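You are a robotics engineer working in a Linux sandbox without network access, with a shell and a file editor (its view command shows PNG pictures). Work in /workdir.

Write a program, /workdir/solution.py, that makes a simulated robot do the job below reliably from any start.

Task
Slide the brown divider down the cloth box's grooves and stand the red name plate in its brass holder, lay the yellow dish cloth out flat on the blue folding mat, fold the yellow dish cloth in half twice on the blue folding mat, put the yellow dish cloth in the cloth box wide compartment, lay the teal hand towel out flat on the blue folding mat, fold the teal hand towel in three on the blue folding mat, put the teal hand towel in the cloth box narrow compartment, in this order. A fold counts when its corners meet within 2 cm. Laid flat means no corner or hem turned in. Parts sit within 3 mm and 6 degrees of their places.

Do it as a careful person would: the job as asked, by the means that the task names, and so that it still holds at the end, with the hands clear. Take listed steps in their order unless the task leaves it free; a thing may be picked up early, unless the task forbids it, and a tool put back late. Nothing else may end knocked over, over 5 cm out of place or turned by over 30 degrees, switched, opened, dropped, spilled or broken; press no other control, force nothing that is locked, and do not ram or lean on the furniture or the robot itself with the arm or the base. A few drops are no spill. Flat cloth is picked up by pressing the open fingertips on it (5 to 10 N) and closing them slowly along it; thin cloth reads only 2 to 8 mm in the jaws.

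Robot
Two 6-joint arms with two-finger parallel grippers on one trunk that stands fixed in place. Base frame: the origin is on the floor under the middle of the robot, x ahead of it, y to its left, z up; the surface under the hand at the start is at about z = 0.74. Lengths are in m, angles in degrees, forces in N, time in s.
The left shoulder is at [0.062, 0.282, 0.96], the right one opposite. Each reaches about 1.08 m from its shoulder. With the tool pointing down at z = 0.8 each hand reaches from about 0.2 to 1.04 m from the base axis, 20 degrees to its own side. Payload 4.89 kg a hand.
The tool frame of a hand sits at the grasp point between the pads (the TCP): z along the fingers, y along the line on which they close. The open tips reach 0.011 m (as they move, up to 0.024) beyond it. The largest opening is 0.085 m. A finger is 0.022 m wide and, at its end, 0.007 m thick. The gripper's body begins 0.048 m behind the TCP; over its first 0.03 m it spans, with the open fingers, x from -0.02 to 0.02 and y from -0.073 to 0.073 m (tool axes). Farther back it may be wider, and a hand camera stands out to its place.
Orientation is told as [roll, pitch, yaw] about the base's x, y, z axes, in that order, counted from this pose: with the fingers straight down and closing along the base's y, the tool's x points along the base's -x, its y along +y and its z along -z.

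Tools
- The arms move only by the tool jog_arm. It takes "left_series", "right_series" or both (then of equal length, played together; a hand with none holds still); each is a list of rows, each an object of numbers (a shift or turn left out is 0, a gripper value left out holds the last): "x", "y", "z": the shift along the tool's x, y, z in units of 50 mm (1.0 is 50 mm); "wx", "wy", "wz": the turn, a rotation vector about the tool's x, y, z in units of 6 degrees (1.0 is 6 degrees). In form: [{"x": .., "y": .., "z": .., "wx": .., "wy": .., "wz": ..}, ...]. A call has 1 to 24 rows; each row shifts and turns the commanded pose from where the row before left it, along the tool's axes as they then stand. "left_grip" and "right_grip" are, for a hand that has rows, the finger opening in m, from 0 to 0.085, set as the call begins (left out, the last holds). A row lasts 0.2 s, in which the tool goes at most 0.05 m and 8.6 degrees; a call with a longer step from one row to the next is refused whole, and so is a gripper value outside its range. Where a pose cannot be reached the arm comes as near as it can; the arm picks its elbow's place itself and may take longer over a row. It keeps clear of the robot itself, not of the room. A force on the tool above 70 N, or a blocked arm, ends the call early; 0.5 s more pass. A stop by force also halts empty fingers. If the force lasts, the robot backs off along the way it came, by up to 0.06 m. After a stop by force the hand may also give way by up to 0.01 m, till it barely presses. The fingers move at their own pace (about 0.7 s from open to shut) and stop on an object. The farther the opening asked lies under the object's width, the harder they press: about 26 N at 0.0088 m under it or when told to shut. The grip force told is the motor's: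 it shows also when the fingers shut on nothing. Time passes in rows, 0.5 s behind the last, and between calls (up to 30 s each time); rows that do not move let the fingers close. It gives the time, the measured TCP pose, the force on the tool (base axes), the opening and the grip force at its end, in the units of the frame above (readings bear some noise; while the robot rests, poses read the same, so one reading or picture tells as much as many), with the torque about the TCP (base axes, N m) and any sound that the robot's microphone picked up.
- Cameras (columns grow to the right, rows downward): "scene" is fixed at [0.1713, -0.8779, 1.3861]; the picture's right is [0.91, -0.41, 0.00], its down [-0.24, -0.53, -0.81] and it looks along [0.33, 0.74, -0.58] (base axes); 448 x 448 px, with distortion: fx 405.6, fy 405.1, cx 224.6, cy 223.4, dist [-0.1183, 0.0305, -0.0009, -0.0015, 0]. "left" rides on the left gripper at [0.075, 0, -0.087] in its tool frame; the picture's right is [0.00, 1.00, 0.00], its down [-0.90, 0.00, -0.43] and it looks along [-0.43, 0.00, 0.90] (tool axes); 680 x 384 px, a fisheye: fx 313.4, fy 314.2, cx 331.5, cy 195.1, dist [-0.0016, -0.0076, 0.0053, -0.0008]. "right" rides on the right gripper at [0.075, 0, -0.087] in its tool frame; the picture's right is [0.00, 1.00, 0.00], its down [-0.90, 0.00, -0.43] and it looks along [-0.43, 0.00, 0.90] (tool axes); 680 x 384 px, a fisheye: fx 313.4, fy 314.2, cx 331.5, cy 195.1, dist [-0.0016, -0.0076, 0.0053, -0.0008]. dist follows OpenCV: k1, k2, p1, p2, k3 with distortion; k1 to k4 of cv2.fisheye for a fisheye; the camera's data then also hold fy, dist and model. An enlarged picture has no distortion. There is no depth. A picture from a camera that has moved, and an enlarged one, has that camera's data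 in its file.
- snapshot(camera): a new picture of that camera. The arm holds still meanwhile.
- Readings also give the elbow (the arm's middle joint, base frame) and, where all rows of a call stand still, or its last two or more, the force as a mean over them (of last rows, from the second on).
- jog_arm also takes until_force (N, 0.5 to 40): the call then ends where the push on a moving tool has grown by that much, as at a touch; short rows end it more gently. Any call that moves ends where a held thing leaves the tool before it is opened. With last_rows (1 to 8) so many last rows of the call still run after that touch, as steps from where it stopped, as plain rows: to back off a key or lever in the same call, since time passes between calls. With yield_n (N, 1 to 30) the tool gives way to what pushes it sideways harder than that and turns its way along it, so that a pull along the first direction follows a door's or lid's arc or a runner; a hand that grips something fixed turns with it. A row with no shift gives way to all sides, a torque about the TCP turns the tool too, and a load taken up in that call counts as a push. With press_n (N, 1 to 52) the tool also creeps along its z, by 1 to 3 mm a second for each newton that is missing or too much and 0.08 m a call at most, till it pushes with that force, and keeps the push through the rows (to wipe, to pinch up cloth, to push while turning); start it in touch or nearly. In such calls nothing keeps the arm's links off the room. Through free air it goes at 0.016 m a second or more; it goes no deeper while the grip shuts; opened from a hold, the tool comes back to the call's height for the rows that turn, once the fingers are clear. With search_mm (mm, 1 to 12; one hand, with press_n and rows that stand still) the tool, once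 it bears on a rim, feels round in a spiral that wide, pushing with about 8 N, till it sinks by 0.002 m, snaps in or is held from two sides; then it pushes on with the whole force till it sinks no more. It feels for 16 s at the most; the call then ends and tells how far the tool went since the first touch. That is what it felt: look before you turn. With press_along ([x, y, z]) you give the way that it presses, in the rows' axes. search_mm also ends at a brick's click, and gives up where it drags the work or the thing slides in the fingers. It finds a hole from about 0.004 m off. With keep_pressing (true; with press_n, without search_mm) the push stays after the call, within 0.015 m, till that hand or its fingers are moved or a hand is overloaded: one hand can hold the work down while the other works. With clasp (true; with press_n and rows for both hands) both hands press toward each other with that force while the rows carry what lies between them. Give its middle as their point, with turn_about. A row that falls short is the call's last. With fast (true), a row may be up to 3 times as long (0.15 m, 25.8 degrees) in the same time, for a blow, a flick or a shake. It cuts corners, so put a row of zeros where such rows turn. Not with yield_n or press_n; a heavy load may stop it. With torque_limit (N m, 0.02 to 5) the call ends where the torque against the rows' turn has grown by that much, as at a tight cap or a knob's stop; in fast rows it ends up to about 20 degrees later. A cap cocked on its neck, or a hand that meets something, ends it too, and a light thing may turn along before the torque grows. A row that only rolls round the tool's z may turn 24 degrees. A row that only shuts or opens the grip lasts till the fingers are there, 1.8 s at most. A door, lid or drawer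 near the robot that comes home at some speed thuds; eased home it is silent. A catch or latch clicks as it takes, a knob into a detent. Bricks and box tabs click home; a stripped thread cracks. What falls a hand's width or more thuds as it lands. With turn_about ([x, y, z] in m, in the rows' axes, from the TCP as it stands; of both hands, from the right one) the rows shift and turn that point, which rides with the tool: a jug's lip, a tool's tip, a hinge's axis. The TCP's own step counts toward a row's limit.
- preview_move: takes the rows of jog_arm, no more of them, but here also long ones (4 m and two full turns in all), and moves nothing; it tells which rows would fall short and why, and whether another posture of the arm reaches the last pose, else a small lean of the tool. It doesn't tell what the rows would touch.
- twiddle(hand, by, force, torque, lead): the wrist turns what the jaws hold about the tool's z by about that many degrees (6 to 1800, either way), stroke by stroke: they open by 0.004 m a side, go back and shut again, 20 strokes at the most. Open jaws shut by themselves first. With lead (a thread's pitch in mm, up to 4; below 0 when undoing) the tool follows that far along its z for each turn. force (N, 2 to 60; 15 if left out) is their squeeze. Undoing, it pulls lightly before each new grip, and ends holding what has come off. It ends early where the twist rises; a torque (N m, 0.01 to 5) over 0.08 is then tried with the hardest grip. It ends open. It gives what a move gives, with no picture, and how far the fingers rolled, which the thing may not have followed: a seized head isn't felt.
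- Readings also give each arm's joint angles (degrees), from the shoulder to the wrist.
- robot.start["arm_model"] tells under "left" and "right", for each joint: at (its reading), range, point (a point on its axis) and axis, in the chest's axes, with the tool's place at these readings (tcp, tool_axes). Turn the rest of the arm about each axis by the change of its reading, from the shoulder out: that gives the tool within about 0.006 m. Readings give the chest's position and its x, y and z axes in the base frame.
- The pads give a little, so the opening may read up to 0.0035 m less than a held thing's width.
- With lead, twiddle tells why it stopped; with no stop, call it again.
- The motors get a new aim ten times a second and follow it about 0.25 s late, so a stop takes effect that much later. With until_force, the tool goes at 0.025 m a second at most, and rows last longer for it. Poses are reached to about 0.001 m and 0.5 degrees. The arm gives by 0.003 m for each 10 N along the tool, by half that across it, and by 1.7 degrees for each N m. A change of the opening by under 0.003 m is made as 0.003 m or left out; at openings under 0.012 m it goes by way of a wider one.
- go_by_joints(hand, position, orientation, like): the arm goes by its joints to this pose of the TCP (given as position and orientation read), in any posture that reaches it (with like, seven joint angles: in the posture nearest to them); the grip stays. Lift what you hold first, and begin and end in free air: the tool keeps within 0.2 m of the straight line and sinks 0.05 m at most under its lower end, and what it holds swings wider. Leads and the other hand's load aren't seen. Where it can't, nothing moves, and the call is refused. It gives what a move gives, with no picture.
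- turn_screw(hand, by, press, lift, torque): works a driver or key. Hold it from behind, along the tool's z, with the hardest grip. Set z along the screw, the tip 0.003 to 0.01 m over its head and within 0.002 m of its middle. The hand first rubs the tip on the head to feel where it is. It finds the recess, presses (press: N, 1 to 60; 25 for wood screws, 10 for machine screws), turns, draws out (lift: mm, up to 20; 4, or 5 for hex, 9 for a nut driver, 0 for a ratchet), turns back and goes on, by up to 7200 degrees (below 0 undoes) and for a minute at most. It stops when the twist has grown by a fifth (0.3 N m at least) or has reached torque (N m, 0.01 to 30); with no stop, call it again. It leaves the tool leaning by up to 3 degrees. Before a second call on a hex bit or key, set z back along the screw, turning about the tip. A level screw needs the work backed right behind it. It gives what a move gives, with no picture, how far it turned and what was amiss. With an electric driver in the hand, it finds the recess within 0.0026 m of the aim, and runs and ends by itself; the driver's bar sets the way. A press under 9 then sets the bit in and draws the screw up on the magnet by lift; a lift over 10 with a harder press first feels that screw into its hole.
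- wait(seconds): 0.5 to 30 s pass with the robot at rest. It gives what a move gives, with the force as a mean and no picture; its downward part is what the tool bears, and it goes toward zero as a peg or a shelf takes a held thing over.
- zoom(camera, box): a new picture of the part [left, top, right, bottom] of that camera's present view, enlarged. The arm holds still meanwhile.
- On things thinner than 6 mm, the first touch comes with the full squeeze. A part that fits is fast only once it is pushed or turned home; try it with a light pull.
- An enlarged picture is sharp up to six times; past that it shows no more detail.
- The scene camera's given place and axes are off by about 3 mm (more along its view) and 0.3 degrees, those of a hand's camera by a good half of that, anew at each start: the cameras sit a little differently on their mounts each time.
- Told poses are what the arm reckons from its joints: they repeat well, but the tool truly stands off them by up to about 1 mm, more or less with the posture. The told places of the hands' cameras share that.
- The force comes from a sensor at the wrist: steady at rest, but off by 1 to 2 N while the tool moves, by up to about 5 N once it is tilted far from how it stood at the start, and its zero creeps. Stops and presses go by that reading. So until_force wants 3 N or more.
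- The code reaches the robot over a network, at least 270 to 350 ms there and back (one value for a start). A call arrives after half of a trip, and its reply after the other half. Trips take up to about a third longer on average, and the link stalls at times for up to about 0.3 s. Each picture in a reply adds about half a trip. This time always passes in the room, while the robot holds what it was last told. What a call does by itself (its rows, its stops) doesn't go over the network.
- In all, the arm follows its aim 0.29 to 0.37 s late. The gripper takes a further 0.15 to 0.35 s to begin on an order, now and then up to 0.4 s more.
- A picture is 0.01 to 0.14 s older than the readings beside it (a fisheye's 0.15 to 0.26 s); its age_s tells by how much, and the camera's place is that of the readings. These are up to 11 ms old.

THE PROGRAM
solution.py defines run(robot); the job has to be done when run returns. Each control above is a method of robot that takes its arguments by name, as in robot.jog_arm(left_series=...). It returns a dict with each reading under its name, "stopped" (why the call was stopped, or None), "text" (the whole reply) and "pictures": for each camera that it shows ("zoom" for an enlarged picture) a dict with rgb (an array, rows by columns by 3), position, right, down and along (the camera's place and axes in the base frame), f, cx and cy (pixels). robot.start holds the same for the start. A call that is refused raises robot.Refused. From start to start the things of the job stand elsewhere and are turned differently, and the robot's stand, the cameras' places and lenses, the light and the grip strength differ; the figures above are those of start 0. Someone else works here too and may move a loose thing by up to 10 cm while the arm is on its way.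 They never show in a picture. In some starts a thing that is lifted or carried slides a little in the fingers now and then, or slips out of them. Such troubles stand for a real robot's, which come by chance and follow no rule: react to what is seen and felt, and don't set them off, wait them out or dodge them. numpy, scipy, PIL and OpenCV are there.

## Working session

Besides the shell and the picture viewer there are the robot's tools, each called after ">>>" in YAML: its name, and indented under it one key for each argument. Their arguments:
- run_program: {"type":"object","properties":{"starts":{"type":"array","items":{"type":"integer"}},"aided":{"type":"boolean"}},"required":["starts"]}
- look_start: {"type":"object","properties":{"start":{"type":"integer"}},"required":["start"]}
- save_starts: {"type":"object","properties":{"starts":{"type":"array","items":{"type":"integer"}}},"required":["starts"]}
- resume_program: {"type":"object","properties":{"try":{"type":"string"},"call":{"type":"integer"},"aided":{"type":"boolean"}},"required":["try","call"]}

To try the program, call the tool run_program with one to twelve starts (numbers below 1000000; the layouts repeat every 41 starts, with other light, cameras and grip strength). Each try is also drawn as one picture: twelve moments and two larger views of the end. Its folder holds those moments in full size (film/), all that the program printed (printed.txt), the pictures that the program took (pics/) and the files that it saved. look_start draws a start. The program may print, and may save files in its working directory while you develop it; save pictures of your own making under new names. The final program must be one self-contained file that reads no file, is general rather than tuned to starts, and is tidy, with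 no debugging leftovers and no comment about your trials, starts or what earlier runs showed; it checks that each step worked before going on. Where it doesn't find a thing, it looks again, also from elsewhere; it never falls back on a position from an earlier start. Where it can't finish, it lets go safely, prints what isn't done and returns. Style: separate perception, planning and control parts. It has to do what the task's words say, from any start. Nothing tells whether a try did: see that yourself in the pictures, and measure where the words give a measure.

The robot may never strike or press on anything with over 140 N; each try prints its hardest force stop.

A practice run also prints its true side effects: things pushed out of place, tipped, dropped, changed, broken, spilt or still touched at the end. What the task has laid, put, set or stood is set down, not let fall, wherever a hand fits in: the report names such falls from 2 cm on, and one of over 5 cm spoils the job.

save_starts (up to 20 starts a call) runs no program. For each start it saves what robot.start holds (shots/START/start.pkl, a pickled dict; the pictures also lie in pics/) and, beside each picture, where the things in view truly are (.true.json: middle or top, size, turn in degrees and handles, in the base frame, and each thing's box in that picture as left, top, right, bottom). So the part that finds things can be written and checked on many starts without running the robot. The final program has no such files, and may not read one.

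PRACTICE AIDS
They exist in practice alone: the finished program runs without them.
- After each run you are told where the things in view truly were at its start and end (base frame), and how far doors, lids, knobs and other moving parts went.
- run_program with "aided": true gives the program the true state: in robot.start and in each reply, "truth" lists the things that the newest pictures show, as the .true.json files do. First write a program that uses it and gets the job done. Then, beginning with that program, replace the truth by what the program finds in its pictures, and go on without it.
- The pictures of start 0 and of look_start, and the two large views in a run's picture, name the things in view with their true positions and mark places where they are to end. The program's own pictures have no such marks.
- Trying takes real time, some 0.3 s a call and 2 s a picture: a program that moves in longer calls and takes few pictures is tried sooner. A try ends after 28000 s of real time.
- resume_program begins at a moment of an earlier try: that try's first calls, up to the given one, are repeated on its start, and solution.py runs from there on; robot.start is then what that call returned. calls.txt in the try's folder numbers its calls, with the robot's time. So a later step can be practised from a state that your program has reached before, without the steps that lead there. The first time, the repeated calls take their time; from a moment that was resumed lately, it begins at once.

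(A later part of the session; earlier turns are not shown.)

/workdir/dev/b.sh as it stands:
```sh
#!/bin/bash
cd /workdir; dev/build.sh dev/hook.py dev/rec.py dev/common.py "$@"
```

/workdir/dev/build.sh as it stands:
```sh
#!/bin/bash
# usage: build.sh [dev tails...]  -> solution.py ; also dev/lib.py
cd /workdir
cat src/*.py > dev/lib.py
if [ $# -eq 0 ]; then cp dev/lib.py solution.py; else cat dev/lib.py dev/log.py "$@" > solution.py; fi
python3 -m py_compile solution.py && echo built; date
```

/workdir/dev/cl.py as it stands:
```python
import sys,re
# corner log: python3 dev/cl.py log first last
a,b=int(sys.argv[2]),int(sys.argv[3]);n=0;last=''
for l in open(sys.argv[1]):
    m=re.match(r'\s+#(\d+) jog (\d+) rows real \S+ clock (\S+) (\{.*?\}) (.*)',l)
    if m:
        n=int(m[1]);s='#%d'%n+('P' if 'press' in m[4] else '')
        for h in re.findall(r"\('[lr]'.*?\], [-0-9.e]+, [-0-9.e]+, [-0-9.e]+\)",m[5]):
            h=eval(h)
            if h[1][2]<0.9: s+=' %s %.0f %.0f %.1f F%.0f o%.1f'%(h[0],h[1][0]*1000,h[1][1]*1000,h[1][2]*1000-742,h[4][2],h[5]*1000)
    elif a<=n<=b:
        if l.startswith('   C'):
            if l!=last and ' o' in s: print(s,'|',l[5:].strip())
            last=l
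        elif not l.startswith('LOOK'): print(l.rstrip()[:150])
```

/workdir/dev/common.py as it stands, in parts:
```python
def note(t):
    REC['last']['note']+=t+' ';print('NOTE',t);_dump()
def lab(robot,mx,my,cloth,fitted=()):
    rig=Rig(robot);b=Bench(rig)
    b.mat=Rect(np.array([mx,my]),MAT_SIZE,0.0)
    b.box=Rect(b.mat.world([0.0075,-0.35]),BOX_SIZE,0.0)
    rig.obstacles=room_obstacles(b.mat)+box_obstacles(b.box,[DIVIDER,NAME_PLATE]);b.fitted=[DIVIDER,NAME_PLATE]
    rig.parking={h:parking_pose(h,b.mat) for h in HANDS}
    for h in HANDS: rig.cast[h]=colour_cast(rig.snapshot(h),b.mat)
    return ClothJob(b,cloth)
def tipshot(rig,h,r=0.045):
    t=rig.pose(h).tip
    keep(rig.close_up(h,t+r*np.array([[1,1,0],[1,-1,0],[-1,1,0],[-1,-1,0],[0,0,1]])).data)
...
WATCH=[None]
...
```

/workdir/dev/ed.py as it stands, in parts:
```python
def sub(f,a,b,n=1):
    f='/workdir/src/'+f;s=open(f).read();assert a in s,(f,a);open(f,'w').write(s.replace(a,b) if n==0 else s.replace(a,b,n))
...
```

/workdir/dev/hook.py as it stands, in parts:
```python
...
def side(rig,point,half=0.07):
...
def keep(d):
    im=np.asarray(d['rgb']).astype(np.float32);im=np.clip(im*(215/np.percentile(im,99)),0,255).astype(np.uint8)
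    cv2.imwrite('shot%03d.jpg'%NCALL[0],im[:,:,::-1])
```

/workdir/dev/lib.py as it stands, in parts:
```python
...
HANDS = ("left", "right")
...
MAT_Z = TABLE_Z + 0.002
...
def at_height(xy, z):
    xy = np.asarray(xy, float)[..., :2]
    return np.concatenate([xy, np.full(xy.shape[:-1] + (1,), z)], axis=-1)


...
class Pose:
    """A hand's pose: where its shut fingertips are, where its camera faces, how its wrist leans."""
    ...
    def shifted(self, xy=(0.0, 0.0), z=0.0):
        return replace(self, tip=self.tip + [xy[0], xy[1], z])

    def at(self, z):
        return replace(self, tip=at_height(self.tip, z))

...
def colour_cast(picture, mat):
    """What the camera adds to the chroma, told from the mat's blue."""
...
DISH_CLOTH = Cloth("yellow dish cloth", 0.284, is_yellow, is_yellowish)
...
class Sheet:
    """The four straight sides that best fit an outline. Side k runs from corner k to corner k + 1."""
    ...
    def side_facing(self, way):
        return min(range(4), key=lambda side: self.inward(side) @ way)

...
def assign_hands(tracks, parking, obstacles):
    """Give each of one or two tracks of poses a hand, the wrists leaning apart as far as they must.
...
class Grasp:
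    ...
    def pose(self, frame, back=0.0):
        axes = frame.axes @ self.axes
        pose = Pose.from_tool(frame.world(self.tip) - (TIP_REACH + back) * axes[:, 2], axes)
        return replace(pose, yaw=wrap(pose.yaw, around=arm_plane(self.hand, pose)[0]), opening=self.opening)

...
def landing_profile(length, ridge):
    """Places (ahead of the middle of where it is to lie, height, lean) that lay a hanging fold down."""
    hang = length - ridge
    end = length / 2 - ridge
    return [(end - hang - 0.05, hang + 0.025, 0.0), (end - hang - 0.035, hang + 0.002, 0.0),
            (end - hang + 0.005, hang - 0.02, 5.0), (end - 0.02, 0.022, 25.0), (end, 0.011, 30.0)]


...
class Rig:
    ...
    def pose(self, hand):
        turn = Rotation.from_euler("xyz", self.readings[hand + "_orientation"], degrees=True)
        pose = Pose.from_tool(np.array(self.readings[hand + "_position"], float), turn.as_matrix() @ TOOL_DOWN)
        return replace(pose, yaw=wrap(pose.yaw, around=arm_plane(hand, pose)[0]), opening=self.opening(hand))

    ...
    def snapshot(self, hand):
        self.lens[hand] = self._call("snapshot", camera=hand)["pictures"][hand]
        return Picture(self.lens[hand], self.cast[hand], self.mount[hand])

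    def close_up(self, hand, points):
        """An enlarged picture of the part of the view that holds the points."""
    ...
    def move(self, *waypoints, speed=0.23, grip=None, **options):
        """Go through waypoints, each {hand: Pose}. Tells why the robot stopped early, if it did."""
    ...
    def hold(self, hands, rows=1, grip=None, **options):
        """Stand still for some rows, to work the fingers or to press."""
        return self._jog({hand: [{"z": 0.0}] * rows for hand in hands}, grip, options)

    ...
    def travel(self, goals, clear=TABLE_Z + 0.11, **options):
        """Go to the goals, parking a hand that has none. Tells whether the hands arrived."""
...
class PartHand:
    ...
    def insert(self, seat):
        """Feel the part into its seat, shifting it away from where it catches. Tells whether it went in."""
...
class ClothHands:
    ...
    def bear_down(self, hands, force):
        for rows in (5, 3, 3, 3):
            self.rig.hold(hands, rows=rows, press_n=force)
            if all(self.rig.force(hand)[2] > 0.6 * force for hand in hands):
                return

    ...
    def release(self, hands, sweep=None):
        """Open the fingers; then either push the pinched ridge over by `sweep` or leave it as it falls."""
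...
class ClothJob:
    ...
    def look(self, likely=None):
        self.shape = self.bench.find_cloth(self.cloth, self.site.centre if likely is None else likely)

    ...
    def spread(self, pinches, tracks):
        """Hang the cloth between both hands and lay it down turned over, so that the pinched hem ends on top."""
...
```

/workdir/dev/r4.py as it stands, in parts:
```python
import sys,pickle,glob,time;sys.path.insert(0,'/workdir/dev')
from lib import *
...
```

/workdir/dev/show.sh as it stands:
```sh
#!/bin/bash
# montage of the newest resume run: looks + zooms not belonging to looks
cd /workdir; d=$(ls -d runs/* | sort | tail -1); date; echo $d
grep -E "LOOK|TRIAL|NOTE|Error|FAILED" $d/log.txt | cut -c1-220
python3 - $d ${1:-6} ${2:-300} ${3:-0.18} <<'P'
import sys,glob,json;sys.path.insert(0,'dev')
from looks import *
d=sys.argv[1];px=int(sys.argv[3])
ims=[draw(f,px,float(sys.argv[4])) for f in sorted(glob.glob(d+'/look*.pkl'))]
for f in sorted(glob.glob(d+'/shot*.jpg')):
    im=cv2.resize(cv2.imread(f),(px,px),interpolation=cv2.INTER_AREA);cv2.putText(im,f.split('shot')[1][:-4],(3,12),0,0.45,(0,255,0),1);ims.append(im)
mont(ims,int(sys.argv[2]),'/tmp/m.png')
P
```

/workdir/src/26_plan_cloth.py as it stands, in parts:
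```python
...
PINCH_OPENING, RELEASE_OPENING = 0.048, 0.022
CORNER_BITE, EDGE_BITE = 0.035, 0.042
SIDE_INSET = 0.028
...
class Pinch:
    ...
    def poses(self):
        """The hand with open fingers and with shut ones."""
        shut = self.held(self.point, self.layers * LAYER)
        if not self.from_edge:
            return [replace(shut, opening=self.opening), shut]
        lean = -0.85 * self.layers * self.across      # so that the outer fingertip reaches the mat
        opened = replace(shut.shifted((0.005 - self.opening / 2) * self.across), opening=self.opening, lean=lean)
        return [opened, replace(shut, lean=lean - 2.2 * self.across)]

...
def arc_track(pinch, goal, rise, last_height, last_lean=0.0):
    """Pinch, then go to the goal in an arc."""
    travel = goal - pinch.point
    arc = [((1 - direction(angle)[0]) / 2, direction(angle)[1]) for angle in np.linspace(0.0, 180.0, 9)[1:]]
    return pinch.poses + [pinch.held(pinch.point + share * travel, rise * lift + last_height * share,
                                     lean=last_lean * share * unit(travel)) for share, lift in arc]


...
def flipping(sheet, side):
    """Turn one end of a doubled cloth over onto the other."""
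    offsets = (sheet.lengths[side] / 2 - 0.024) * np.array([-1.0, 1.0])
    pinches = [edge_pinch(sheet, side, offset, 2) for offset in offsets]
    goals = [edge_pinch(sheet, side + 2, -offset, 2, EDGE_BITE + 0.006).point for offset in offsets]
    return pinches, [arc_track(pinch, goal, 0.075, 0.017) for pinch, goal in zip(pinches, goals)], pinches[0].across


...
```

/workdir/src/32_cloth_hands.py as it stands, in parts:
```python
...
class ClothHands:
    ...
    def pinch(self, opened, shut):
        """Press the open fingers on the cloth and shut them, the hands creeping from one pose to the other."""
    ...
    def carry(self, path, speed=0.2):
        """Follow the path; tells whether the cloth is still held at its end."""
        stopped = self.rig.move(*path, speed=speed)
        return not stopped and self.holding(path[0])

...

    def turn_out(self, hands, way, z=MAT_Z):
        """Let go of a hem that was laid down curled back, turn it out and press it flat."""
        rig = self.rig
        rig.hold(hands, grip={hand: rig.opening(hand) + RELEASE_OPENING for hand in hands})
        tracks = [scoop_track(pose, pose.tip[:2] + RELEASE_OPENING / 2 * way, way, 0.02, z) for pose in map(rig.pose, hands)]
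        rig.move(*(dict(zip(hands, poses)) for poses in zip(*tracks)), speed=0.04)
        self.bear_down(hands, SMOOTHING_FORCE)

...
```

>>> resume_program:
  try: "runs/031_start7"
  call: 97
  aided: true

```text
start 7: the program ran to its end; ended at 245 s after 38 calls; force stops 0; side effects: none; picture: runs/038_start7/film.png
truly, at the start (base frame, m): brown divider middle [0.764, -0.137, 0.768], turned -82.0 degrees; red name plate middle [0.823, -0.129, 0.781], turned -82.0 degrees; yellow dish cloth middle [0.465, 0.197, 0.76], its own corners [[0.442, 0.217, 0.741], [0.45, 0.134, 0.741], [0.519, 0.186, 0.741], [0.449, 0.303, 0.741]], 25% lying open; blue folding mat top [0.52, -0.08, 0.742], turned -90.0 degrees; cloth box wide compartment top [0.587, -0.43, 0.746], turned -90.0 degrees; teal hand towel middle [0.685, 0.207, 0.754], its own corners [[0.764, 0.254, 0.779], [0.758, 0.172, 0.741], [0.714, 0.081, 0.743], [0.553, 0.208, 0.741]], 45% lying open; cloth box narrow compartment top [0.433, -0.43, 0.746], turned -90.0 degrees; cloth box middle [0.535, -0.43, 0.758], turned -90.0 degrees; slotted rest middle [0.794, -0.133, 0.749], turned -82.0 degrees
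truly, at the end (base frame, m): brown divider middle [0.764, -0.137, 0.768], turned -82.0 degrees; red name plate middle [0.823, -0.129, 0.781], turned -82.0 degrees; yellow dish cloth middle [0.439, -0.086, 0.747], its own corners [[0.37, -0.018, 0.743], [0.385, -0.02, 0.765], [0.377, -0.021, 0.764], [0.374, -0.019, 0.75]], 26% lying open; blue folding mat top [0.52, -0.08, 0.742], turned -90.0 degrees; cloth box wide compartment top [0.587, -0.43, 0.746], turned -90.0 degrees; teal hand towel middle [0.685, 0.207, 0.754], its own corners [[0.764, 0.254, 0.779], [0.758, 0.172, 0.741], [0.714, 0.081, 0.743], [0.553, 0.209, 0.743]], 45% lying open; cloth box narrow compartment top [0.433, -0.43, 0.746], turned -90.0 degrees; slotted rest middle [0.794, -0.133, 0.749], turned -82.0 degrees; cloth box middle [0.535, -0.43, 0.758], turned -90.0 degrees
quarter [[-6, 2, -12], [8, 0, 10], [0, -2, 8], [-2, 0, -6]] max 27 len [135, 141, 129, 142]
```

```bash
cd /workdir && python3 dev/cl.py $(ls -d runs/* | tail -1)/log.txt 0 99; dev/show.sh 6 250 0.11 | cut -c1-80
```

```text
NOTE fold2
#15P l 637 -41 0.5 F7 o41.3 r 639 -134 0.1 F7 o40.8 | 370,-18,1 657,-17,1 656,-16,2 379,-19,16
#16P l 632 -39 1.8 F6 o31.7 r 632 -135 1.2 F7 o31.2 | 370,-18,1 648,-16,1 647,-15,3 379,-19,16
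#17P l 628 -39 2.7 F7 o21.6 r 626 -135 1.7 F6 o21.6 | 370,-18,1 639,-16,1 640,-16,7 379,-19,16
#18P l 621 -39 3.1 F6 o11.5 r 622 -136 2.3 F7 o12.5 | 370,-18,1 628,-17,1 628,-16,9 379,-19,16
#19 l 621 -39 3.9 F7 o4.8 r 621 -135 4.5 F12 o7.2 | 370,-18,1 624,-17,1 624,-16,7 379,-19,16
#22 l 416 -40 16.4 F6 o4.5 r 419 -137 14.4 F3 o4.5 | 370,-18,1 420,-19,12 419,-17,19 380,-19,16
#25 l 416 -40 17.1 F1 o26.4 r 419 -137 13.4 F0 o26.4 | 370,-18,1 421,-19,22 420,-19,27 380,-19,16
#26 l 371 -40 7.7 F1 o26.4 r 374 -138 9.6 F1 o26.4 | 370,-18,1 378,-20,19 374,-20,18 373,-19,3
#27P l 371 -40 5.6 F2 o26.4 r 374 -138 8.8 F1 o26.4 | 370,-18,1 378,-20,17 372,-20,16 373,-19,2
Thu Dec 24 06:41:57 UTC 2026
runs/038_start7
LOOK 0 y call 10 area 0.501 len [281. 144. 284. 142.] cd [-1.  1.  2.  5.] sd [1
NOTE fold2
LOOK 1 y call 38 area 0.231 len [135. 141. 129. 142.] cd [5. 2. 2. 3.] sd [2. 1.
```

View /tmp/m.png

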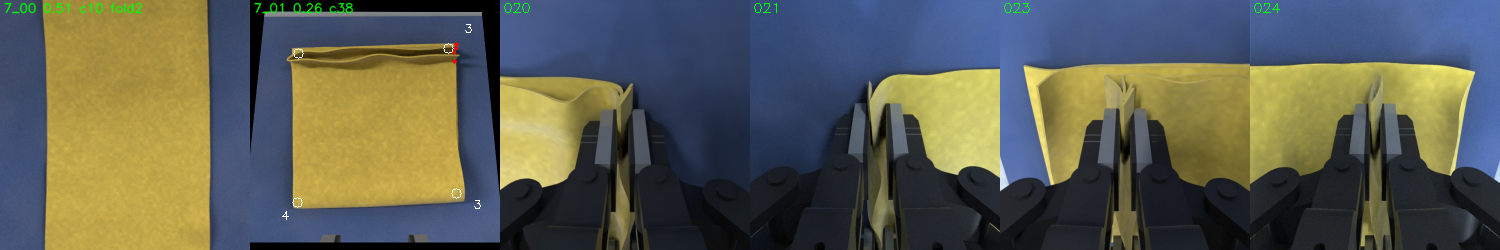

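```bash
cd /workdir && for r in runs/01[5-9]* runs/02[0-9]*; do echo "$r $(tail -25 $r/solution.py | grep -o 'halving([^;]*;' | tr '\n' ' ' | cut -c1-200)"; done | grep halving; for r in runs/02[0-9]*; do echo $r; grep -hE "^(LOOK|NOTE|TRIAL)" $r/log.txt | grep -E " y |NOTE|TRIAL" | sed -E 's/cd.*\(\[/ /' | cut -c1-190 | head -5; done | head -50
```

```text
runs/023_start17 halving(sheet,sheet.side_facing([0,1]),1,J.site),at=(2,4),half=0.17); halving(sheet,sheet.side_facing([-1,0]),2,J.site,0.06),at=(2,4),half=0.17); 
runs/020_start0
runs/020_start1
runs/020_start11
runs/020_start13
runs/020_start14
LOOK 0 y call 10 area 0.240 len [128. 156. 157. 145.]  [0.472, 0.369, 0.741], [0.444, 0.296, 0.746], [0.561, 0.341, 0.741], [0.466, 0.441, 0.741]], 0.26, 0.795)
LOOK 1 y call 26 area 0.814 len [269. 271. 200. 294.]  [0.435, -0.024, 0.743], [0.7, -0.103, 0.744], [0.633, 0.117, 0.743], [0.547, 0.239, 0.741]], 0.82, 0.764)
LOOK 2 y call 42 area 0.950 len [273. 287. 276. 277.]  [0.44, -0.109, 0.743], [0.702, -0.115, 0.753], [0.708, 0.162, 0.749], [0.448, 0.154, 0.743]], 0.96, 0.763)
LOOK 3 y call 55 area 0.475 len [137. 292. 145. 269.]  [0.437, -0.109, 0.743], [0.438, -0.111, 0.749], [0.429, 0.152, 0.749], [0.445, 0.148, 0.743]], 0.49, 0.763)
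LOOK 4 y call 70 area 0.255 len [146. 132. 159. 143.]  [0.403, 0.142, 0.752], [0.435, 0.152, 0.765], [0.435, 0.163, 0.744], [0.445, 0.148, 0.743]], 0.27, 0.765)
runs/020_start17
LOOK 0 y call 10 area 0.230 len [132. 151. 133. 144.]  [0.587, 0.185, 0.741], [0.597, 0.119, 0.741], [0.644, 0.171, 0.741], [0.604, 0.275, 0.742]], 0.25, 0.796)
LOOK 1 y call 26 area 0.788 len [257. 243. 285. 237.]  [0.523, -0.031, 0.743], [0.535, -0.272, 0.752], [0.731, -0.23, 0.743], [0.808, -0.04, 0.75]], 0.8, 0.772)
LOOK 2 y call 42 area 0.954 len [274. 283. 270. 286.]  [0.784, 0.005, 0.743], [0.523, 0.002, 0.743], [0.529, -0.286, 0.749], [0.803, -0.261, 0.762]], 0.97, 0.762)
LOOK 3 y call 55 area 0.483 len [139. 288. 138. 284.]  [0.524, 0.0, 0.759], [0.518, 0.002, 0.743], [0.525, -0.286, 0.746], [0.516, -0.278, 0.748]], 0.49, 0.759)
LOOK 4 y call 70 area 0.239 len [141. 138. 145. 138.]  [0.517, 0.001, 0.746], [0.524, 0.0, 0.743], [0.61, -0.126, 0.759], [0.511, -0.003, 0.762]], 0.25, 0.769)
runs/020_start2
LOOK 0 y call 10 area 0.186 len [128. 123. 122. 129.]  [0.589, 0.253, 0.741], [0.593, 0.186, 0.741], [0.683, 0.245, 0.741], [0.572, 0.336, 0.741]], 0.21, 0.793)
LOOK 1 y call 26 area 0.729 len [243. 239. 267. 241.]  [0.776, -0.026, 0.743], [0.688, -0.238, 0.743], [0.546, -0.129, 0.754], [0.542, 0.032, 0.758]], 0.73, 0.777)
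LOOK 2 y call 42 area 0.864 len [275. 276. 226. 286.]  [0.789, -0.216, 0.743], [0.529, -0.169, 0.743], [0.588, 0.11, 0.743], [0.796, 0.062, 0.745]], 0.86, 0.764)
LOOK 3 y call 53 area 0.848 len [270. 277. 223. 288.]  [0.789, -0.216, 0.743], [0.536, -0.168, 0.743], [0.592, 0.106, 0.743], [0.796, 0.062, 0.745]], 0.85, 0.764)
LOOK 4 y call 69 area 0.853 len [260. 282. 224. 287.]  [0.801, -0.215, 0.743], [0.544, -0.186, 0.743], [0.576, 0.096, 0.743], [0.778, 0.061, 0.743]], 0.85, 0.763)
runs/020_start3
runs/020_start32
LOOK 0 y call 10 area 0.185 len [112. 133. 120. 130.]  [0.465, 0.202, 0.741], [0.466, 0.139, 0.741], [0.564, 0.177, 0.741], [0.455, 0.29, 0.741]], 0.2, 0.793)
LOOK 1 y call 26 area 0.619 len [214. 253. 221. 210.]  [0.657, -0.029, 0.743], [0.581, -0.228, 0.743], [0.453, -0.14, 0.746], [0.444, 0.02, 0.772]], 0.62, 0.781)
LOOK 2 y call 43 area 0.779 len [265. 220. 269. 244.]  [0.686, -0.193, 0.743], [0.433, -0.168, 0.743], [0.481, 0.098, 0.743], [0.696, 0.068, 0.755]], 0.78, 0.771)
LOOK 3 y call 59 area 0.878 len [287. 259. 263. 266.]  [0.701, -0.236, 0.743], [0.425, -0.216, 0.743], [0.459, 0.05, 0.743], [0.685, 0.035, 0.771]], 0.89, 0.771)
LOOK 4 y call 75 area 0.962 len [262. 286. 283. 288.]  [0.697, -0.22, 0.743], [0.435, -0.216, 0.743], [0.432, 0.068, 0.743], [0.715, 0.058, 0.751]], 0.96, 0.757)
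runs/020_start4
LOOK 0 y call 10 area 0.188 len [128. 106. 123. 143.]  [0.515, 0.248, 0.741], [0.494, 0.167, 0.745], [0.604, 0.223, 0.741], [0.523, 0.333, 0.741]], 0.21, 0.791)
LOOK 1 y call 23 area 0.184 len [102. 156. 132. 109.]  [0.52, 0.259, 0.741], [0.519, 0.177, 0.741], [0.613, 0.211, 0.741], [0.523, 0.33, 0.741]], 0.2, 0.788)
LOOK 2 y call 36 area 0.184 len [113. 138. 132. 109.]  [0.518, 0.266, 0.741], [0.513, 0.186, 0.741], [0.614, 0.192, 0.741], [0.537, 0.327, 0.742]], 0.21, 0.784)
LOOK 3 y call 52 area 0.840 len [271. 265. 282. 258.]  [0.692, 0.005, 0.743], [0.595, -0.231, 0.746], [0.441, -0.077, 0.752], [0.444, 0.102, 0.751]], 0.84, 0.77)
LOOK 4 y call 63 area 0.831 len [272. 275. 285. 239.]  [0.688, 0.01, 0.743], [0.595, -0.231, 0.746], [0.433, -0.073, 0.754], [0.433, 0.089, 0.756]], 0.83, 0.771)
runs/020_start5
LOOK 0 y call 10 area 0.203 len [113. 140. 131. 146.]  [0.575, 0.319, 0.741], [0.546, 0.243, 0.743], [0.653, 0.286, 0.741], [0.567, 0.398, 0.741]], 0.23, 0.794)
LOOK 1 y call 27 area 0.433 len [115. 165. 212. 303.]  [0.73, 0.089, 0.743], [0.564, -0.099, 0.743], [0.698, 0.07, 0.747], [0.542, 0.25, 0.742]], 0.46, 0.771)
LOOK 2 y call 38 area 0.430 len [101. 180. 207. 290.]  [0.722, 0.091, 0.743], [0.562, -0.091, 0.743], [0.698, 0.07, 0.747], [0.542, 0.25, 0.742]], 0.45, 0.771)
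LOOK 3 y call 49 area 0.435 len [105. 173. 211. 302.]  [0.72, 0.083, 0.743], [0.562, -0.091, 0.743], [0.694, 0.063, 0.751], [0.565, 0.247, 0.746]], 0.45, 0.776)
LOOK 4 y call 65 area 0.943 len [288. 274. 276. 277.]  [0.781, 0.136, 0.743], [0.787, -0.101, 0.743], [0.526, -0.135, 0.743], [0.546, 0.135, 0.761]], 0.94, 0.761)
runs/020_start6
runs/021_start0
LOOK 0 y call 12 area 0.201 len [135. 141.  99. 155.]  [0.451, 0.293, 0.741], [0.48, 0.198, 0.747], [0.558, 0.242, 0.741], [0.505, 0.369, 0.741]], 0.23, 0.797)
LOOK 1 y call 27 area 0.157 len [ 95. 162.  78. 137.]  [0.492, -0.175, 0.743], [0.445, -0.19, 0.755], [0.477, -0.114, 0.767], [0.473, -0.085, 0.743]], 0.18, 0.801)
LOOK 2 y call 45 area 0.375 len [208. 189.  96. 222.]  [0.606, -0.073, 0.743], [0.424, -0.124, 0.784], [0.501, 0.067, 0.744], [0.523, 0.047, 0.746]], 0.39, 0.784)
LOOK 3 y call 56 area 0.380 len [229. 213.  73. 200.]  [0.602, -0.073, 0.743], [0.47, -0.142, 0.747], [0.505, 0.067, 0.744], [0.523, 0.047, 0.744]], 0.4, 0.78)
LOOK 4 y call 67 area 0.385 len [232. 212.  73. 206.]  [0.602, -0.073, 0.743], [0.479, -0.146, 0.748], [0.502, 0.07, 0.744], [0.523, 0.047, 0.745]], 0.4, 0.781)
runs/021_start1
LOOK 0 y call 12 area 0.207 len [107. 135. 131. 155.]  [0.466, 0.166, 0.741], [0.444, 0.1, 0.743], [0.569, 0.157, 0.741], [0.481, 0.259, 0.741]], 0.23, 0.789)
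```

```bash
cd /workdir && cat > dev/t23.py <<'E'
@guarded
def run(robot):
    J=lab(robot,0.52,-0.08,DISH_CLOTH);H=J.hands;rig=J.rig;H.second_try=False;WATCH[0]='yellow'
    x=0.514
    B=Pose(np.array([x,-0.153,MAT_Z+0.003]),90.0,np.array([0,-3.0]),0.06)
    A=Pose(np.array([x,-0.045,MAT_Z+0.003]),-90.0,np.array([0,6.0]),0.07)
    B=replace(B,yaw=-90.0);A=replace(A,yaw=90.0)
    view={'left':replace(A.shifted((0,0.10),0.02),yaw=90.0,lean=np.array([0,25.]))}
    rig.travel({'right':B.shifted(z=0.005),**view},grip={'right':0.06,'left':0.07})
    def shot(): keep(rig.close_up('left',np.array([[x-.09,-.02,MAT_Z],[x+.09,-.02,MAT_Z],[x,-.16,MAT_Z+.08],[x,0.02,MAT_Z]])).data);side(rig,[x,-0.09,0.77],0.13)
    H.bear_down(['right'],7);rig.hold(['right'],grip=0.013,press_n=7);rig.hold(['right'],grip=0.0);shot()
    B2=replace(B.shifted((0,0.005),0.035),lean=np.array([0,-10.]))
    rig.move({'right':B2},speed=0.08);shot()
    rig.move({'left':A.shifted(z=0.05)},{'left':A.shifted(z=0.004)},speed=0.1)
    H.bear_down(['left'],7);rig.hold(['left'],grip=0.013,press_n=7);rig.hold(['left'],grip=0.0);tipshot(rig,'left')
    w=np.array([1.0,0])
    path=[{'left':A.at(MAT_Z+0.157),'right':replace(B2.at(MAT_Z+0.157),tip=at_height(B.tip,MAT_Z+0.157))}]
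    for dx,z,lean in landing_profile(0.142,0.03):
        path.append({h:replace(p.shifted(dx*w).at(MAT_Z+z),lean=p.lean+lean*w) for h,p in path[0].items()})
    for k,q in enumerate(path):
        rig.move(q,speed=0.12)
        if k in(1,3): side(rig,[x,-0.09,0.8],0.13)
    H.release(HANDS,0.03*w);J.look();spread(J,'quarter')
E
dev/b.sh dev/t23.py
```

```text
built
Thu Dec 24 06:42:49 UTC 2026
```

>>> resume_program:
  try: "runs/031_start7"
  call: 97
  aided: true

```text
start 7: the program ran to its end; ended at 257 s after 45 calls; force stops 6, the hardest at 92 N; side effects: none; picture: runs/039_start7/film.png
truly, at the start (base frame, m): brown divider middle [0.764, -0.137, 0.768], turned -82.0 degrees; red name plate middle [0.823, -0.129, 0.781], turned -82.0 degrees; yellow dish cloth middle [0.465, 0.197, 0.76], its own corners [[0.442, 0.217, 0.741], [0.45, 0.134, 0.741], [0.519, 0.186, 0.741], [0.449, 0.303, 0.741]], 25% lying open; blue folding mat top [0.52, -0.08, 0.742], turned -90.0 degrees; cloth box wide compartment top [0.587, -0.43, 0.746], turned -90.0 degrees; teal hand towel middle [0.685, 0.207, 0.754], its own corners [[0.764, 0.254, 0.779], [0.758, 0.172, 0.741], [0.714, 0.081, 0.743], [0.553, 0.208, 0.741]], 45% lying open; cloth box narrow compartment top [0.433, -0.43, 0.746], turned -90.0 degrees; cloth box middle [0.535, -0.43, 0.758], turned -90.0 degrees; slotted rest middle [0.794, -0.133, 0.749], turned -82.0 degrees
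truly, at the end (base frame, m): brown divider middle [0.764, -0.137, 0.768], turned -82.0 degrees; red name plate middle [0.823, -0.129, 0.781], turned -82.0 degrees; yellow dish cloth middle [0.496, -0.167, 0.763], its own corners [[0.454, -0.141, 0.743], [0.517, -0.15, 0.743], [0.508, -0.142, 0.745], [0.431, -0.194, 0.772]], 17% lying open; blue folding mat top [0.52, -0.08, 0.742], turned -90.0 degrees; cloth box wide compartment top [0.587, -0.43, 0.746], turned -90.0 degrees; teal hand towel middle [0.685, 0.207, 0.754], its own corners [[0.764, 0.254, 0.779], [0.758, 0.172, 0.741], [0.714, 0.081, 0.743], [0.553, 0.209, 0.743]], 45% lying open; cloth box narrow compartment top [0.433, -0.43, 0.746], turned -90.0 degrees; cloth box middle [0.535, -0.43, 0.758], turned -90.0 degrees; slotted rest middle [0.794, -0.133, 0.749], turned -82.0 degrees
quarter [[-24, 16, -8], [40, 7, -8], [30, 15, -6], [-46, -37, 21]] max 101 len [100, 117, 129, 99]
```

```bash
cd /workdir && python3 dev/cl.py $(ls -d runs/* | tail -1)/log.txt 0 99; dev/show.sh 4 340 0.11 >/dev/null
```

```text
#3 l 513 53 22.4 F1 o70.1 r 514 -153 7.7 F1 o60.5 | 370,-18,1 657,-17,1 658,-16,3 378,-19,16
#7P r 514 -152 1.9 F6 o13.6 | 372,-33,1 656,-34,1 654,-35,3 390,-35,14
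#8 r 514 -152 1.8 F6 o3.2 | 373,-38,1 656,-36,1 653,-38,3 390,-40,14
#12 r 514 -148 35.6 F0 o2.4 | 375,-44,1 655,-36,1 654,-37,3 396,-45,13
#15 l 519 -37 25.5 F32 o70.1 | 380,-48,1 654,-36,1 653,-37,3 405,-49,13
#16 l 515 -32 24.5 F-1 o70.1 | 380,-48,1 654,-36,1 653,-37,3 405,-48,13
#21P l 515 -32 7.9 F1 o12.8 | 391,-39,1 654,-36,1 653,-37,3 412,-41,13
#24 l 515 -40 155.2 F-7 o0.0 | 455,-141,1 590,-109,1 570,-102,4 473,-113,33
#25 l 389 -33 129.3 F-1 o4.8 r 402 -171 139.6 F-0 o2.4 | 454,-142,1 517,-150,1 502,-134,3 364,-120,6
#27 l 407 -34 110.0 F-12 o0.0 r 412 -165 120.4 F13 o2.4 | 454,-142,1 517,-150,1 507,-140,3 355,-131,1
#28 l 407 -33 107.3 F-1 o0.0 r 414 -168 117.5 F-2 o2.4 | 454,-142,1 517,-150,1 508,-141,3 355,-131,1
#29 l 447 -35 88.4 F-12 o0.0 r 451 -167 97.5 F12 o2.4 | 454,-142,1 517,-150,1 508,-141,3 350,-130,3
#30 l 444 -33 84.8 F-1 o0.0 r 452 -170 93.6 F-2 o2.4 | 454,-142,1 517,-150,1 508,-141,3 349,-129,2
#32 l 534 -34 20.7 F-6 o0.0 r 540 -165 26.8 F7 o2.4 | 455,-145,5 517,-150,1 508,-143,3 401,-166,56
#33 l 535 -34 18.8 F-1 o0.0 r 541 -163 24.7 F-1 o2.4 | 455,-144,4 517,-150,1 508,-143,3 404,-169,50
#34 l 555 -35 9.8 F-3 o0.0 r 562 -164 16.1 F4 o2.4 | 454,-141,3 517,-150,1 508,-143,3 429,-184,58
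#35 l 554 -36 12.8 F-1 o0.0 r 565 -164 15.9 F0 o2.4 | 454,-141,1 517,-150,1 508,-143,3 432,-190,42
#36 l 554 -34 12.4 F0 o22.1 r 564 -167 16.1 F1 o24.3 | 454,-141,1 517,-150,1 508,-142,3 430,-193,28
#37 l 584 -34 18.9 F0 o22.1 r 595 -167 22.1 F1 o24.3 | 454,-141,1 517,-150,1 508,-142,3 431,-194,30
```

View /tmp/m.png

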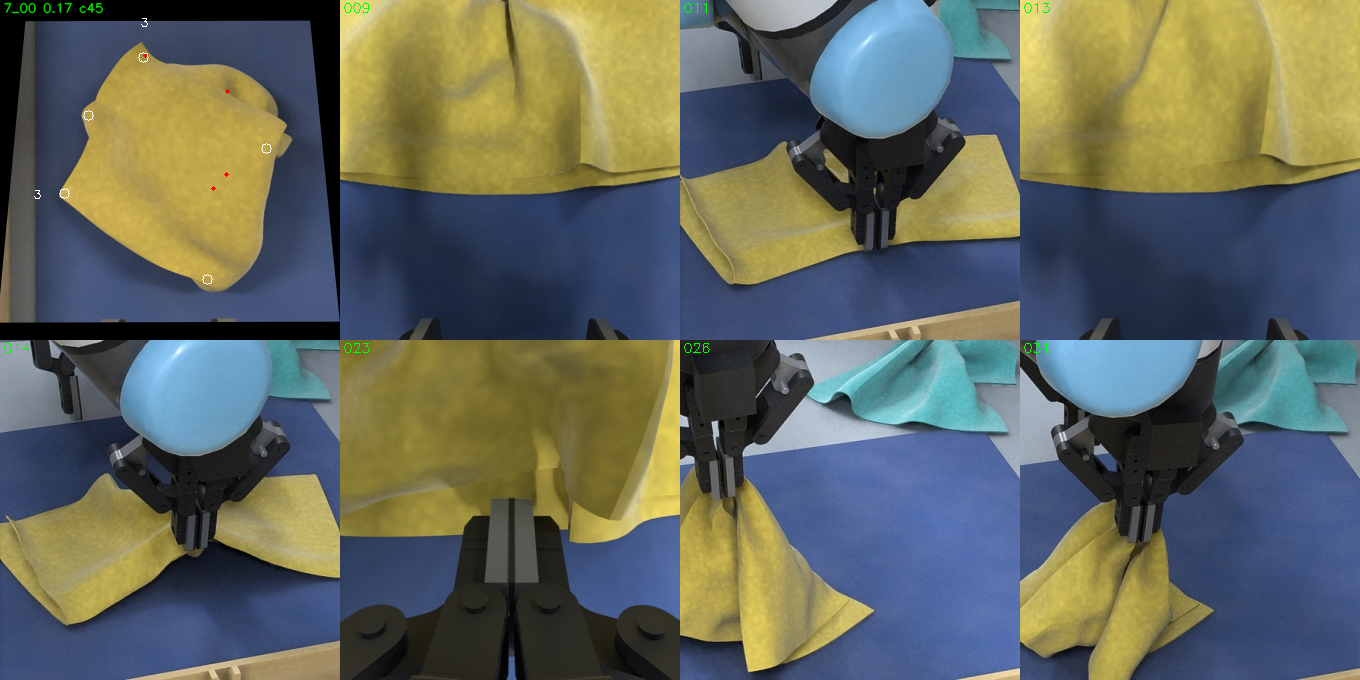

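```bash
cd /workdir && cat > /tmp/e.py <<'E'
import sys;sys.path.insert(0,'/workdir/dev')
from ed import *
sub('26_plan_cloth.py','CORNER_BITE, EDGE_BITE = 0.035, 0.042','CORNER_BITE, EDGE_BITE = 0.035, 0.072')
sub('26_plan_cloth.py','EDGE_BITE + 0.006).point','EDGE_BITE + 0.003).point')
sub('26_plan_cloth.py','arc_track(pinch, goal, 0.075, 0.017)','arc_track(pinch, goal, 0.05, 0.015)')
sub('26_plan_cloth.py','lean = -0.85 * self.layers * self.across  ','lean = -np.degrees(0.0007 * self.layers / self.opening) * self.across  ')
sub('32_cloth_hands.py','def turn_out(self, hands, way, z=MAT_Z):','def turn_out(self, hands, way, z=MAT_Z, flap=0.02):')
sub('32_cloth_hands.py','way, 0.02, z) for pose','way, flap, z) for pose')
E
python3 /tmp/e.py; cat > dev/t21.py <<'E'
@guarded
def run(robot):
    J=lab(robot,0.52,-0.08,DISH_CLOTH);H=J.hands;rig=J.rig;H.second_try=False;WATCH[0]='yellow'
    J.look()
    sheet=Sheet(J.shape.outline);note('fold2')
    p,t,w=flipping(sheet,sheet.side_facing([1,0]))
    path=assign_hands(t,rig.parking,rig.obstacles);H.pinch(*path[:2]);hs=list(path[0])
    tipshot(rig,'left')
    H.carry(path[2:],0.1);tipshot(rig,'left')
    H.turn_out(hs,w,MAT_Z+0.007,0.038);J.look();spread(J,'quarter')
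E
dev/b.sh dev/t21.py
```

```text
built
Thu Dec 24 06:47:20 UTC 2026
```

>>> resume_program:
  try: "runs/031_start7"
  call: 97
  aided: true

```text
start 7: the program ran to its end; ended at 248 s after 37 calls; force stops 0; side effects: none; picture: runs/040_start7/film.png
truly, at the start (base frame, m): brown divider middle [0.764, -0.137, 0.768], turned -82.0 degrees; red name plate middle [0.823, -0.129, 0.781], turned -82.0 degrees; yellow dish cloth middle [0.465, 0.197, 0.76], its own corners [[0.442, 0.217, 0.741], [0.45, 0.134, 0.741], [0.519, 0.186, 0.741], [0.449, 0.303, 0.741]], 25% lying open; blue folding mat top [0.52, -0.08, 0.742], turned -90.0 degrees; cloth box wide compartment top [0.587, -0.43, 0.746], turned -90.0 degrees; teal hand towel middle [0.685, 0.207, 0.754], its own corners [[0.764, 0.254, 0.779], [0.758, 0.172, 0.741], [0.714, 0.081, 0.743], [0.553, 0.208, 0.741]], 45% lying open; cloth box narrow compartment top [0.433, -0.43, 0.746], turned -90.0 degrees; cloth box middle [0.535, -0.43, 0.758], turned -90.0 degrees; slotted rest middle [0.794, -0.133, 0.749], turned -82.0 degrees
truly, at the end (base frame, m): brown divider middle [0.764, -0.137, 0.768], turned -82.0 degrees; red name plate middle [0.823, -0.129, 0.781], turned -82.0 degrees; yellow dish cloth middle [0.448, -0.084, 0.749], its own corners [[0.37, -0.018, 0.743], [0.453, -0.018, 0.753], [0.456, -0.019, 0.76], [0.381, -0.018, 0.756]], 26% lying open; blue folding mat top [0.52, -0.08, 0.742], turned -90.0 degrees; cloth box wide compartment top [0.587, -0.43, 0.746], turned -90.0 degrees; teal hand towel middle [0.685, 0.207, 0.754], its own corners [[0.764, 0.254, 0.779], [0.758, 0.172, 0.741], [0.714, 0.081, 0.743], [0.553, 0.209, 0.743]], 45%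 lying open; cloth box narrow compartment top [0.433, -0.43, 0.746], turned -90.0 degrees; slotted rest middle [0.794, -0.133, 0.749], turned -82.0 degrees; cloth box middle [0.535, -0.43, 0.758], turned -90.0 degrees
quarter [[-45, 0, -10], [38, 0, 0], [41, -1, 7], [-34, 0, 3]] max 88 len [132, 140, 132, 144]
```

```bash
cd /workdir && python3 dev/cl.py $(ls -d runs/* | tail -1)/log.txt 0 99; dev/show.sh 4 300 0.11 >/dev/null
```

```text
NOTE fold2
#15P l 626 -41 -8.8 F3 o80.8 r 627 -134 -9.7 F3 o80.8 | 370,-18,1 657,-17,1 657,-16,3 378,-19,16
#16P l 620 -40 -4.3 F8 o64.8 r 620 -134 -4.7 F9 o64.0 | 370,-18,1 651,-17,1 650,-16,2 381,-18,14
#17P l 609 -39 -0.3 F10 o45.1 r 611 -137 -0.9 F11 o46.1 | 370,-18,1 632,-16,1 630,-17,2 381,-18,14
#18P l 598 -39 0.9 F5 o38.4 r 601 -137 1.2 F7 o28.8 | 370,-18,1 615,-18,5 617,-18,5 381,-18,14
#19P l 593 -39 3.0 F5 o11.2 r 590 -135 2.2 F5 o12.0 | 370,-18,1 598,-20,3 598,-19,6 381,-18,14
#20 l 592 -40 3.3 F4 o5.1 r 588 -135 2.2 F7 o4.8 | 370,-18,1 594,-21,4 595,-20,6 381,-18,14
#22 l 444 -39 13.7 F2 o4.8 r 449 -134 13.5 F6 o4.8 | 370,-18,1 446,-20,14 446,-19,17 381,-18,14
#24 l 444 -39 13.6 F1 o26.9 r 448 -134 14.8 F0 o26.9 | 370,-18,1 455,-18,8 457,-18,8 381,-18,14
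#25 l 368 -39 9.5 F1 o26.9 r 373 -135 6.9 F1 o26.9 | 370,-18,1 453,-18,11 456,-19,18 378,-18,11
#26P l 368 -39 6.0 F1 o26.9 r 373 -134 3.5 F1 o26.9 | 370,-18,1 453,-18,11 456,-19,18 377,-18,6
#27P l 368 -39 4.7 F1 o26.9 r 373 -134 2.9 F2 o26.9 | 370,-18,1 453,-18,11 456,-19,18 376,-18,4
#29P l 368 -40 3.0 F3 o26.9 r 373 -134 2.7 F3 o26.9 | 370,-18,1 453,-18,11 456,-19,18 376,-19,4
```

View /tmp/m.png

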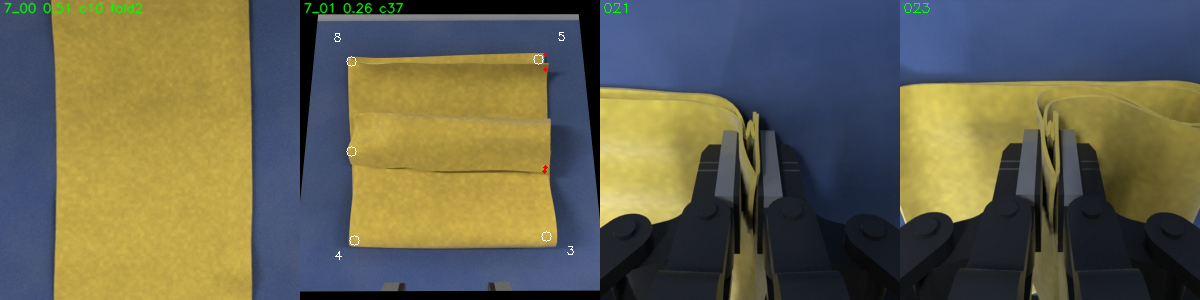

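```bash
cd /workdir && cat > dev/t24.py <<'E'
def unroll(rig,hs,w,z,L):
    base={h:rig.pose(h) for h in hs}
    at=lambda x,dz:{h:p.shifted(x*w).at(z+dz) for h,p in base.items()}
    rig.hold(hs,grip=0.013);rig.move(at(0,0.001),speed=0.04)
    rig.move(at(0.007,0.001),speed=0.02,grip=0.036);tipshot(rig,'left')
    for a,b in ((0.12,0.03),(0.5,0.65),(1.1,0.75),(1.8,0.05)):
        rig.move(at(0.018-0.005+a*L,0.001+b*L),speed=0.04);tipshot(rig,'left')
@guarded
def run(robot):
    J=lab(robot,0.52,-0.08,DISH_CLOTH);H=J.hands;rig=J.rig;WATCH[0]='yellow'
    unroll(rig,HANDS,np.array([-1.0,0]),MAT_Z+0.006,0.036)
    rig.travel({});rig.cast={h:colour_cast(rig.snapshot(h),J.mat) for h in HANDS}
    J.look();spread(J,'quarter')
E
dev/b.sh dev/t24.py; grep -n jog runs/040_start7/calls.txt | sed -n '/^11[6-9]\|^12[0-2]/p' | cut -c1-60
```

```text
built
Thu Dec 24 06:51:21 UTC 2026
116:116 216.6 s jog_arm
117:117 219.0 s jog_arm
119:119 223.4 s jog_arm
121:121 226.5 s jog_arm
122:122 230.1 s jog_arm
```

>>> resume_program:
  try: "runs/040_start7"
  call: 120
  aided: true

```text
start 7: the program ran to its end; ended at 255 s after 25 calls; force stops 0; side effects: none; picture: runs/041_start7/film.png
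truly, at the start (base frame, m): brown divider middle [0.764, -0.137, 0.768], turned -82.0 degrees; red name plate middle [0.823, -0.129, 0.781], turned -82.0 degrees; yellow dish cloth middle [0.465, 0.197, 0.76], its own corners [[0.442, 0.217, 0.741], [0.45, 0.134, 0.741], [0.519, 0.186, 0.741], [0.449, 0.303, 0.741]], 25% lying open; blue folding mat top [0.52, -0.08, 0.742], turned -90.0 degrees; cloth box wide compartment top [0.587, -0.43, 0.746], turned -90.0 degrees; teal hand towel middle [0.685, 0.207, 0.754], its own corners [[0.764, 0.254, 0.779], [0.758, 0.172, 0.741], [0.714, 0.081, 0.743], [0.553, 0.208, 0.741]], 45% lying open; cloth box narrow compartment top [0.433, -0.43, 0.746], turned -90.0 degrees; cloth box middle [0.535, -0.43, 0.758], turned -90.0 degrees; slotted rest middle [0.794, -0.133, 0.749], turned -82.0 degrees
truly, at the end (base frame, m): brown divider middle [0.764, -0.137, 0.768], turned -82.0 degrees; red name plate middle [0.823, -0.129, 0.781], turned -82.0 degrees; yellow dish cloth middle [0.448, -0.084, 0.748], its own corners [[0.37, -0.018, 0.743], [0.443, -0.019, 0.765], [0.428, -0.016, 0.762], [0.382, -0.018, 0.757]], 26% lying open; blue folding mat top [0.52, -0.08, 0.742], turned -90.0 degrees; cloth box wide compartment top [0.587, -0.43, 0.746], turned -90.0 degrees; teal hand towel middle [0.685, 0.207, 0.754], its own corners [[0.764, 0.254, 0.779], [0.758, 0.172, 0.741], [0.714, 0.081, 0.743], [0.553, 0.209, 0.743]], 45% lying open; cloth box narrow compartment top [0.433, -0.43, 0.746], turned -90.0 degrees; slotted rest middle [0.794, -0.133, 0.749], turned -82.0 degrees; cloth box middle [0.535, -0.43, 0.758], turned -90.0 degrees
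quarter [[-36, 0, -14], [37, -1, 8], [22, 2, 5], [-24, 0, 0]] max 76 len [136, 139, 137, 142]
```

```bash
cd /workdir; python3 dev/cl.py $(ls -d runs/* | tail -1)/log.txt 0 99; dev/show.sh 6 250 0.11 >/dev/null
```

```text
#3 l 444 -39 13.8 F1 o12.8 r 449 -134 13.4 F0 o12.8 | 370,-18,1 448,-19,14 449,-19,17 381,-18,14
#4 l 444 -39 6.8 F0 o12.8 r 448 -135 6.0 F1 o12.8 | 370,-18,1 448,-19,8 449,-19,10 381,-18,14
#5 l 438 -39 7.2 F0 o36.0 r 442 -134 6.1 F0 o36.0 | 370,-18,1 455,-19,12 455,-18,15 381,-18,14
#7 l 426 -39 8.2 F1 o36.0 r 431 -133 8.5 F1 o36.0 | 370,-18,1 443,-19,14 442,-18,16 382,-18,15
#9 l 413 -38 30.0 F0 o36.0 r 417 -135 30.6 F-0 o36.0 | 370,-18,1 442,-19,23 428,-16,19 382,-18,15
#11 l 391 -39 34.2 F1 o36.0 r 396 -134 34.4 F0 o36.0 | 370,-18,1 443,-19,23 428,-16,20 382,-18,15
#13 l 367 -40 8.5 F0 o36.0 r 370 -134 7.9 F1 o36.0 | 370,-18,1 443,-19,23 429,-16,20 380,-18,12
```

View /tmp/m.png

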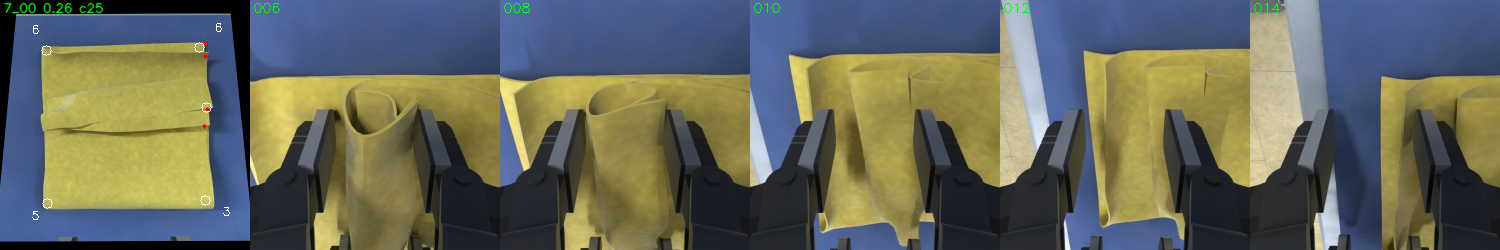

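```bash
cd /workdir && sed -i 's/((0.12,0.03),(0.5,0.65),(1.1,0.75),(1.8,0.05))/((0.6,0.02),(1.0,0.04),(1.4,0.06),(1.9,0.05))/' dev/t24.py && dev/b.sh dev/t24.py
```

```text
built
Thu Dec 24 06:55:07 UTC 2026
```

>>> resume_program:
  try: "runs/040_start7"
  call: 120
  aided: true

```text
start 7: the program ran to its end; ended at 255 s after 25 calls; force stops 0; side effects: none; picture: runs/042_start7/film.png
truly, at the start (base frame, m): brown divider middle [0.764, -0.137, 0.768], turned -82.0 degrees; red name plate middle [0.823, -0.129, 0.781], turned -82.0 degrees; yellow dish cloth middle [0.465, 0.197, 0.76], its own corners [[0.442, 0.217, 0.741], [0.45, 0.134, 0.741], [0.519, 0.186, 0.741], [0.449, 0.303, 0.741]], 25% lying open; blue folding mat top [0.52, -0.08, 0.742], turned -90.0 degrees; cloth box wide compartment top [0.587, -0.43, 0.746], turned -90.0 degrees; teal hand towel middle [0.685, 0.207, 0.754], its own corners [[0.764, 0.254, 0.779], [0.758, 0.172, 0.741], [0.714, 0.081, 0.743], [0.553, 0.208, 0.741]], 45% lying open; cloth box narrow compartment top [0.433, -0.43, 0.746], turned -90.0 degrees; cloth box middle [0.535, -0.43, 0.758], turned -90.0 degrees; slotted rest middle [0.794, -0.133, 0.749], turned -82.0 degrees
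truly, at the end (base frame, m): brown divider middle [0.764, -0.137, 0.768], turned -82.0 degrees; red name plate middle [0.823, -0.129, 0.781], turned -82.0 degrees; yellow dish cloth middle [0.418, -0.085, 0.748], its own corners [[0.37, -0.018, 0.743], [0.343, -0.019, 0.753], [0.341, -0.018, 0.742], [0.37, -0.019, 0.745]], 28% lying open; blue folding mat top [0.52, -0.08, 0.742], turned -90.0 degrees; cloth box wide compartment top [0.587, -0.43, 0.746], turned -90.0 degrees; teal hand towel middle [0.685, 0.207, 0.754], its own corners [[0.764, 0.254, 0.779], [0.758, 0.172, 0.741], [0.714, 0.081, 0.743], [0.553, 0.209, 0.743]], 45% lying open; cloth box narrow compartment top [0.433, -0.43, 0.746], turned -90.0 degrees; cloth box middle [0.535, -0.43, 0.758], turned -90.0 degrees; slotted rest middle [0.794, -0.133, 0.749], turned -82.0 degrees
quarter [[14, 0, -3], [-13, 0, 7], [-15, 0, -4], [14, 0, -1]] max 29 len [153, 142, 140, 142]
```

```bash
cd /workdir; python3 dev/cl.py $(ls -d runs/* | tail -1)/log.txt 6 99; dev/show.sh 6 250 0.11 >/dev/null
```

```text
#7 l 410 -39 7.9 F0 o36.0 r 414 -135 7.2 F0 o36.0 | 370,-18,1 424,-19,17 422,-18,22 379,-18,13
#9 l 394 -39 8.0 F0 o36.0 r 399 -134 8.4 F0 o36.0 | 370,-18,1 410,-21,18 402,-20,31 373,-19,6
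#11 l 381 -38 9.0 F0 o36.0 r 386 -133 9.4 F1 o36.0 | 370,-18,1 393,-22,22 379,-19,31 375,-18,11
#13 l 363 -39 8.8 F0 o36.0 r 366 -134 8.3 F1 o36.0 | 370,-18,1 375,-22,22 361,-20,31 370,-19,4
```

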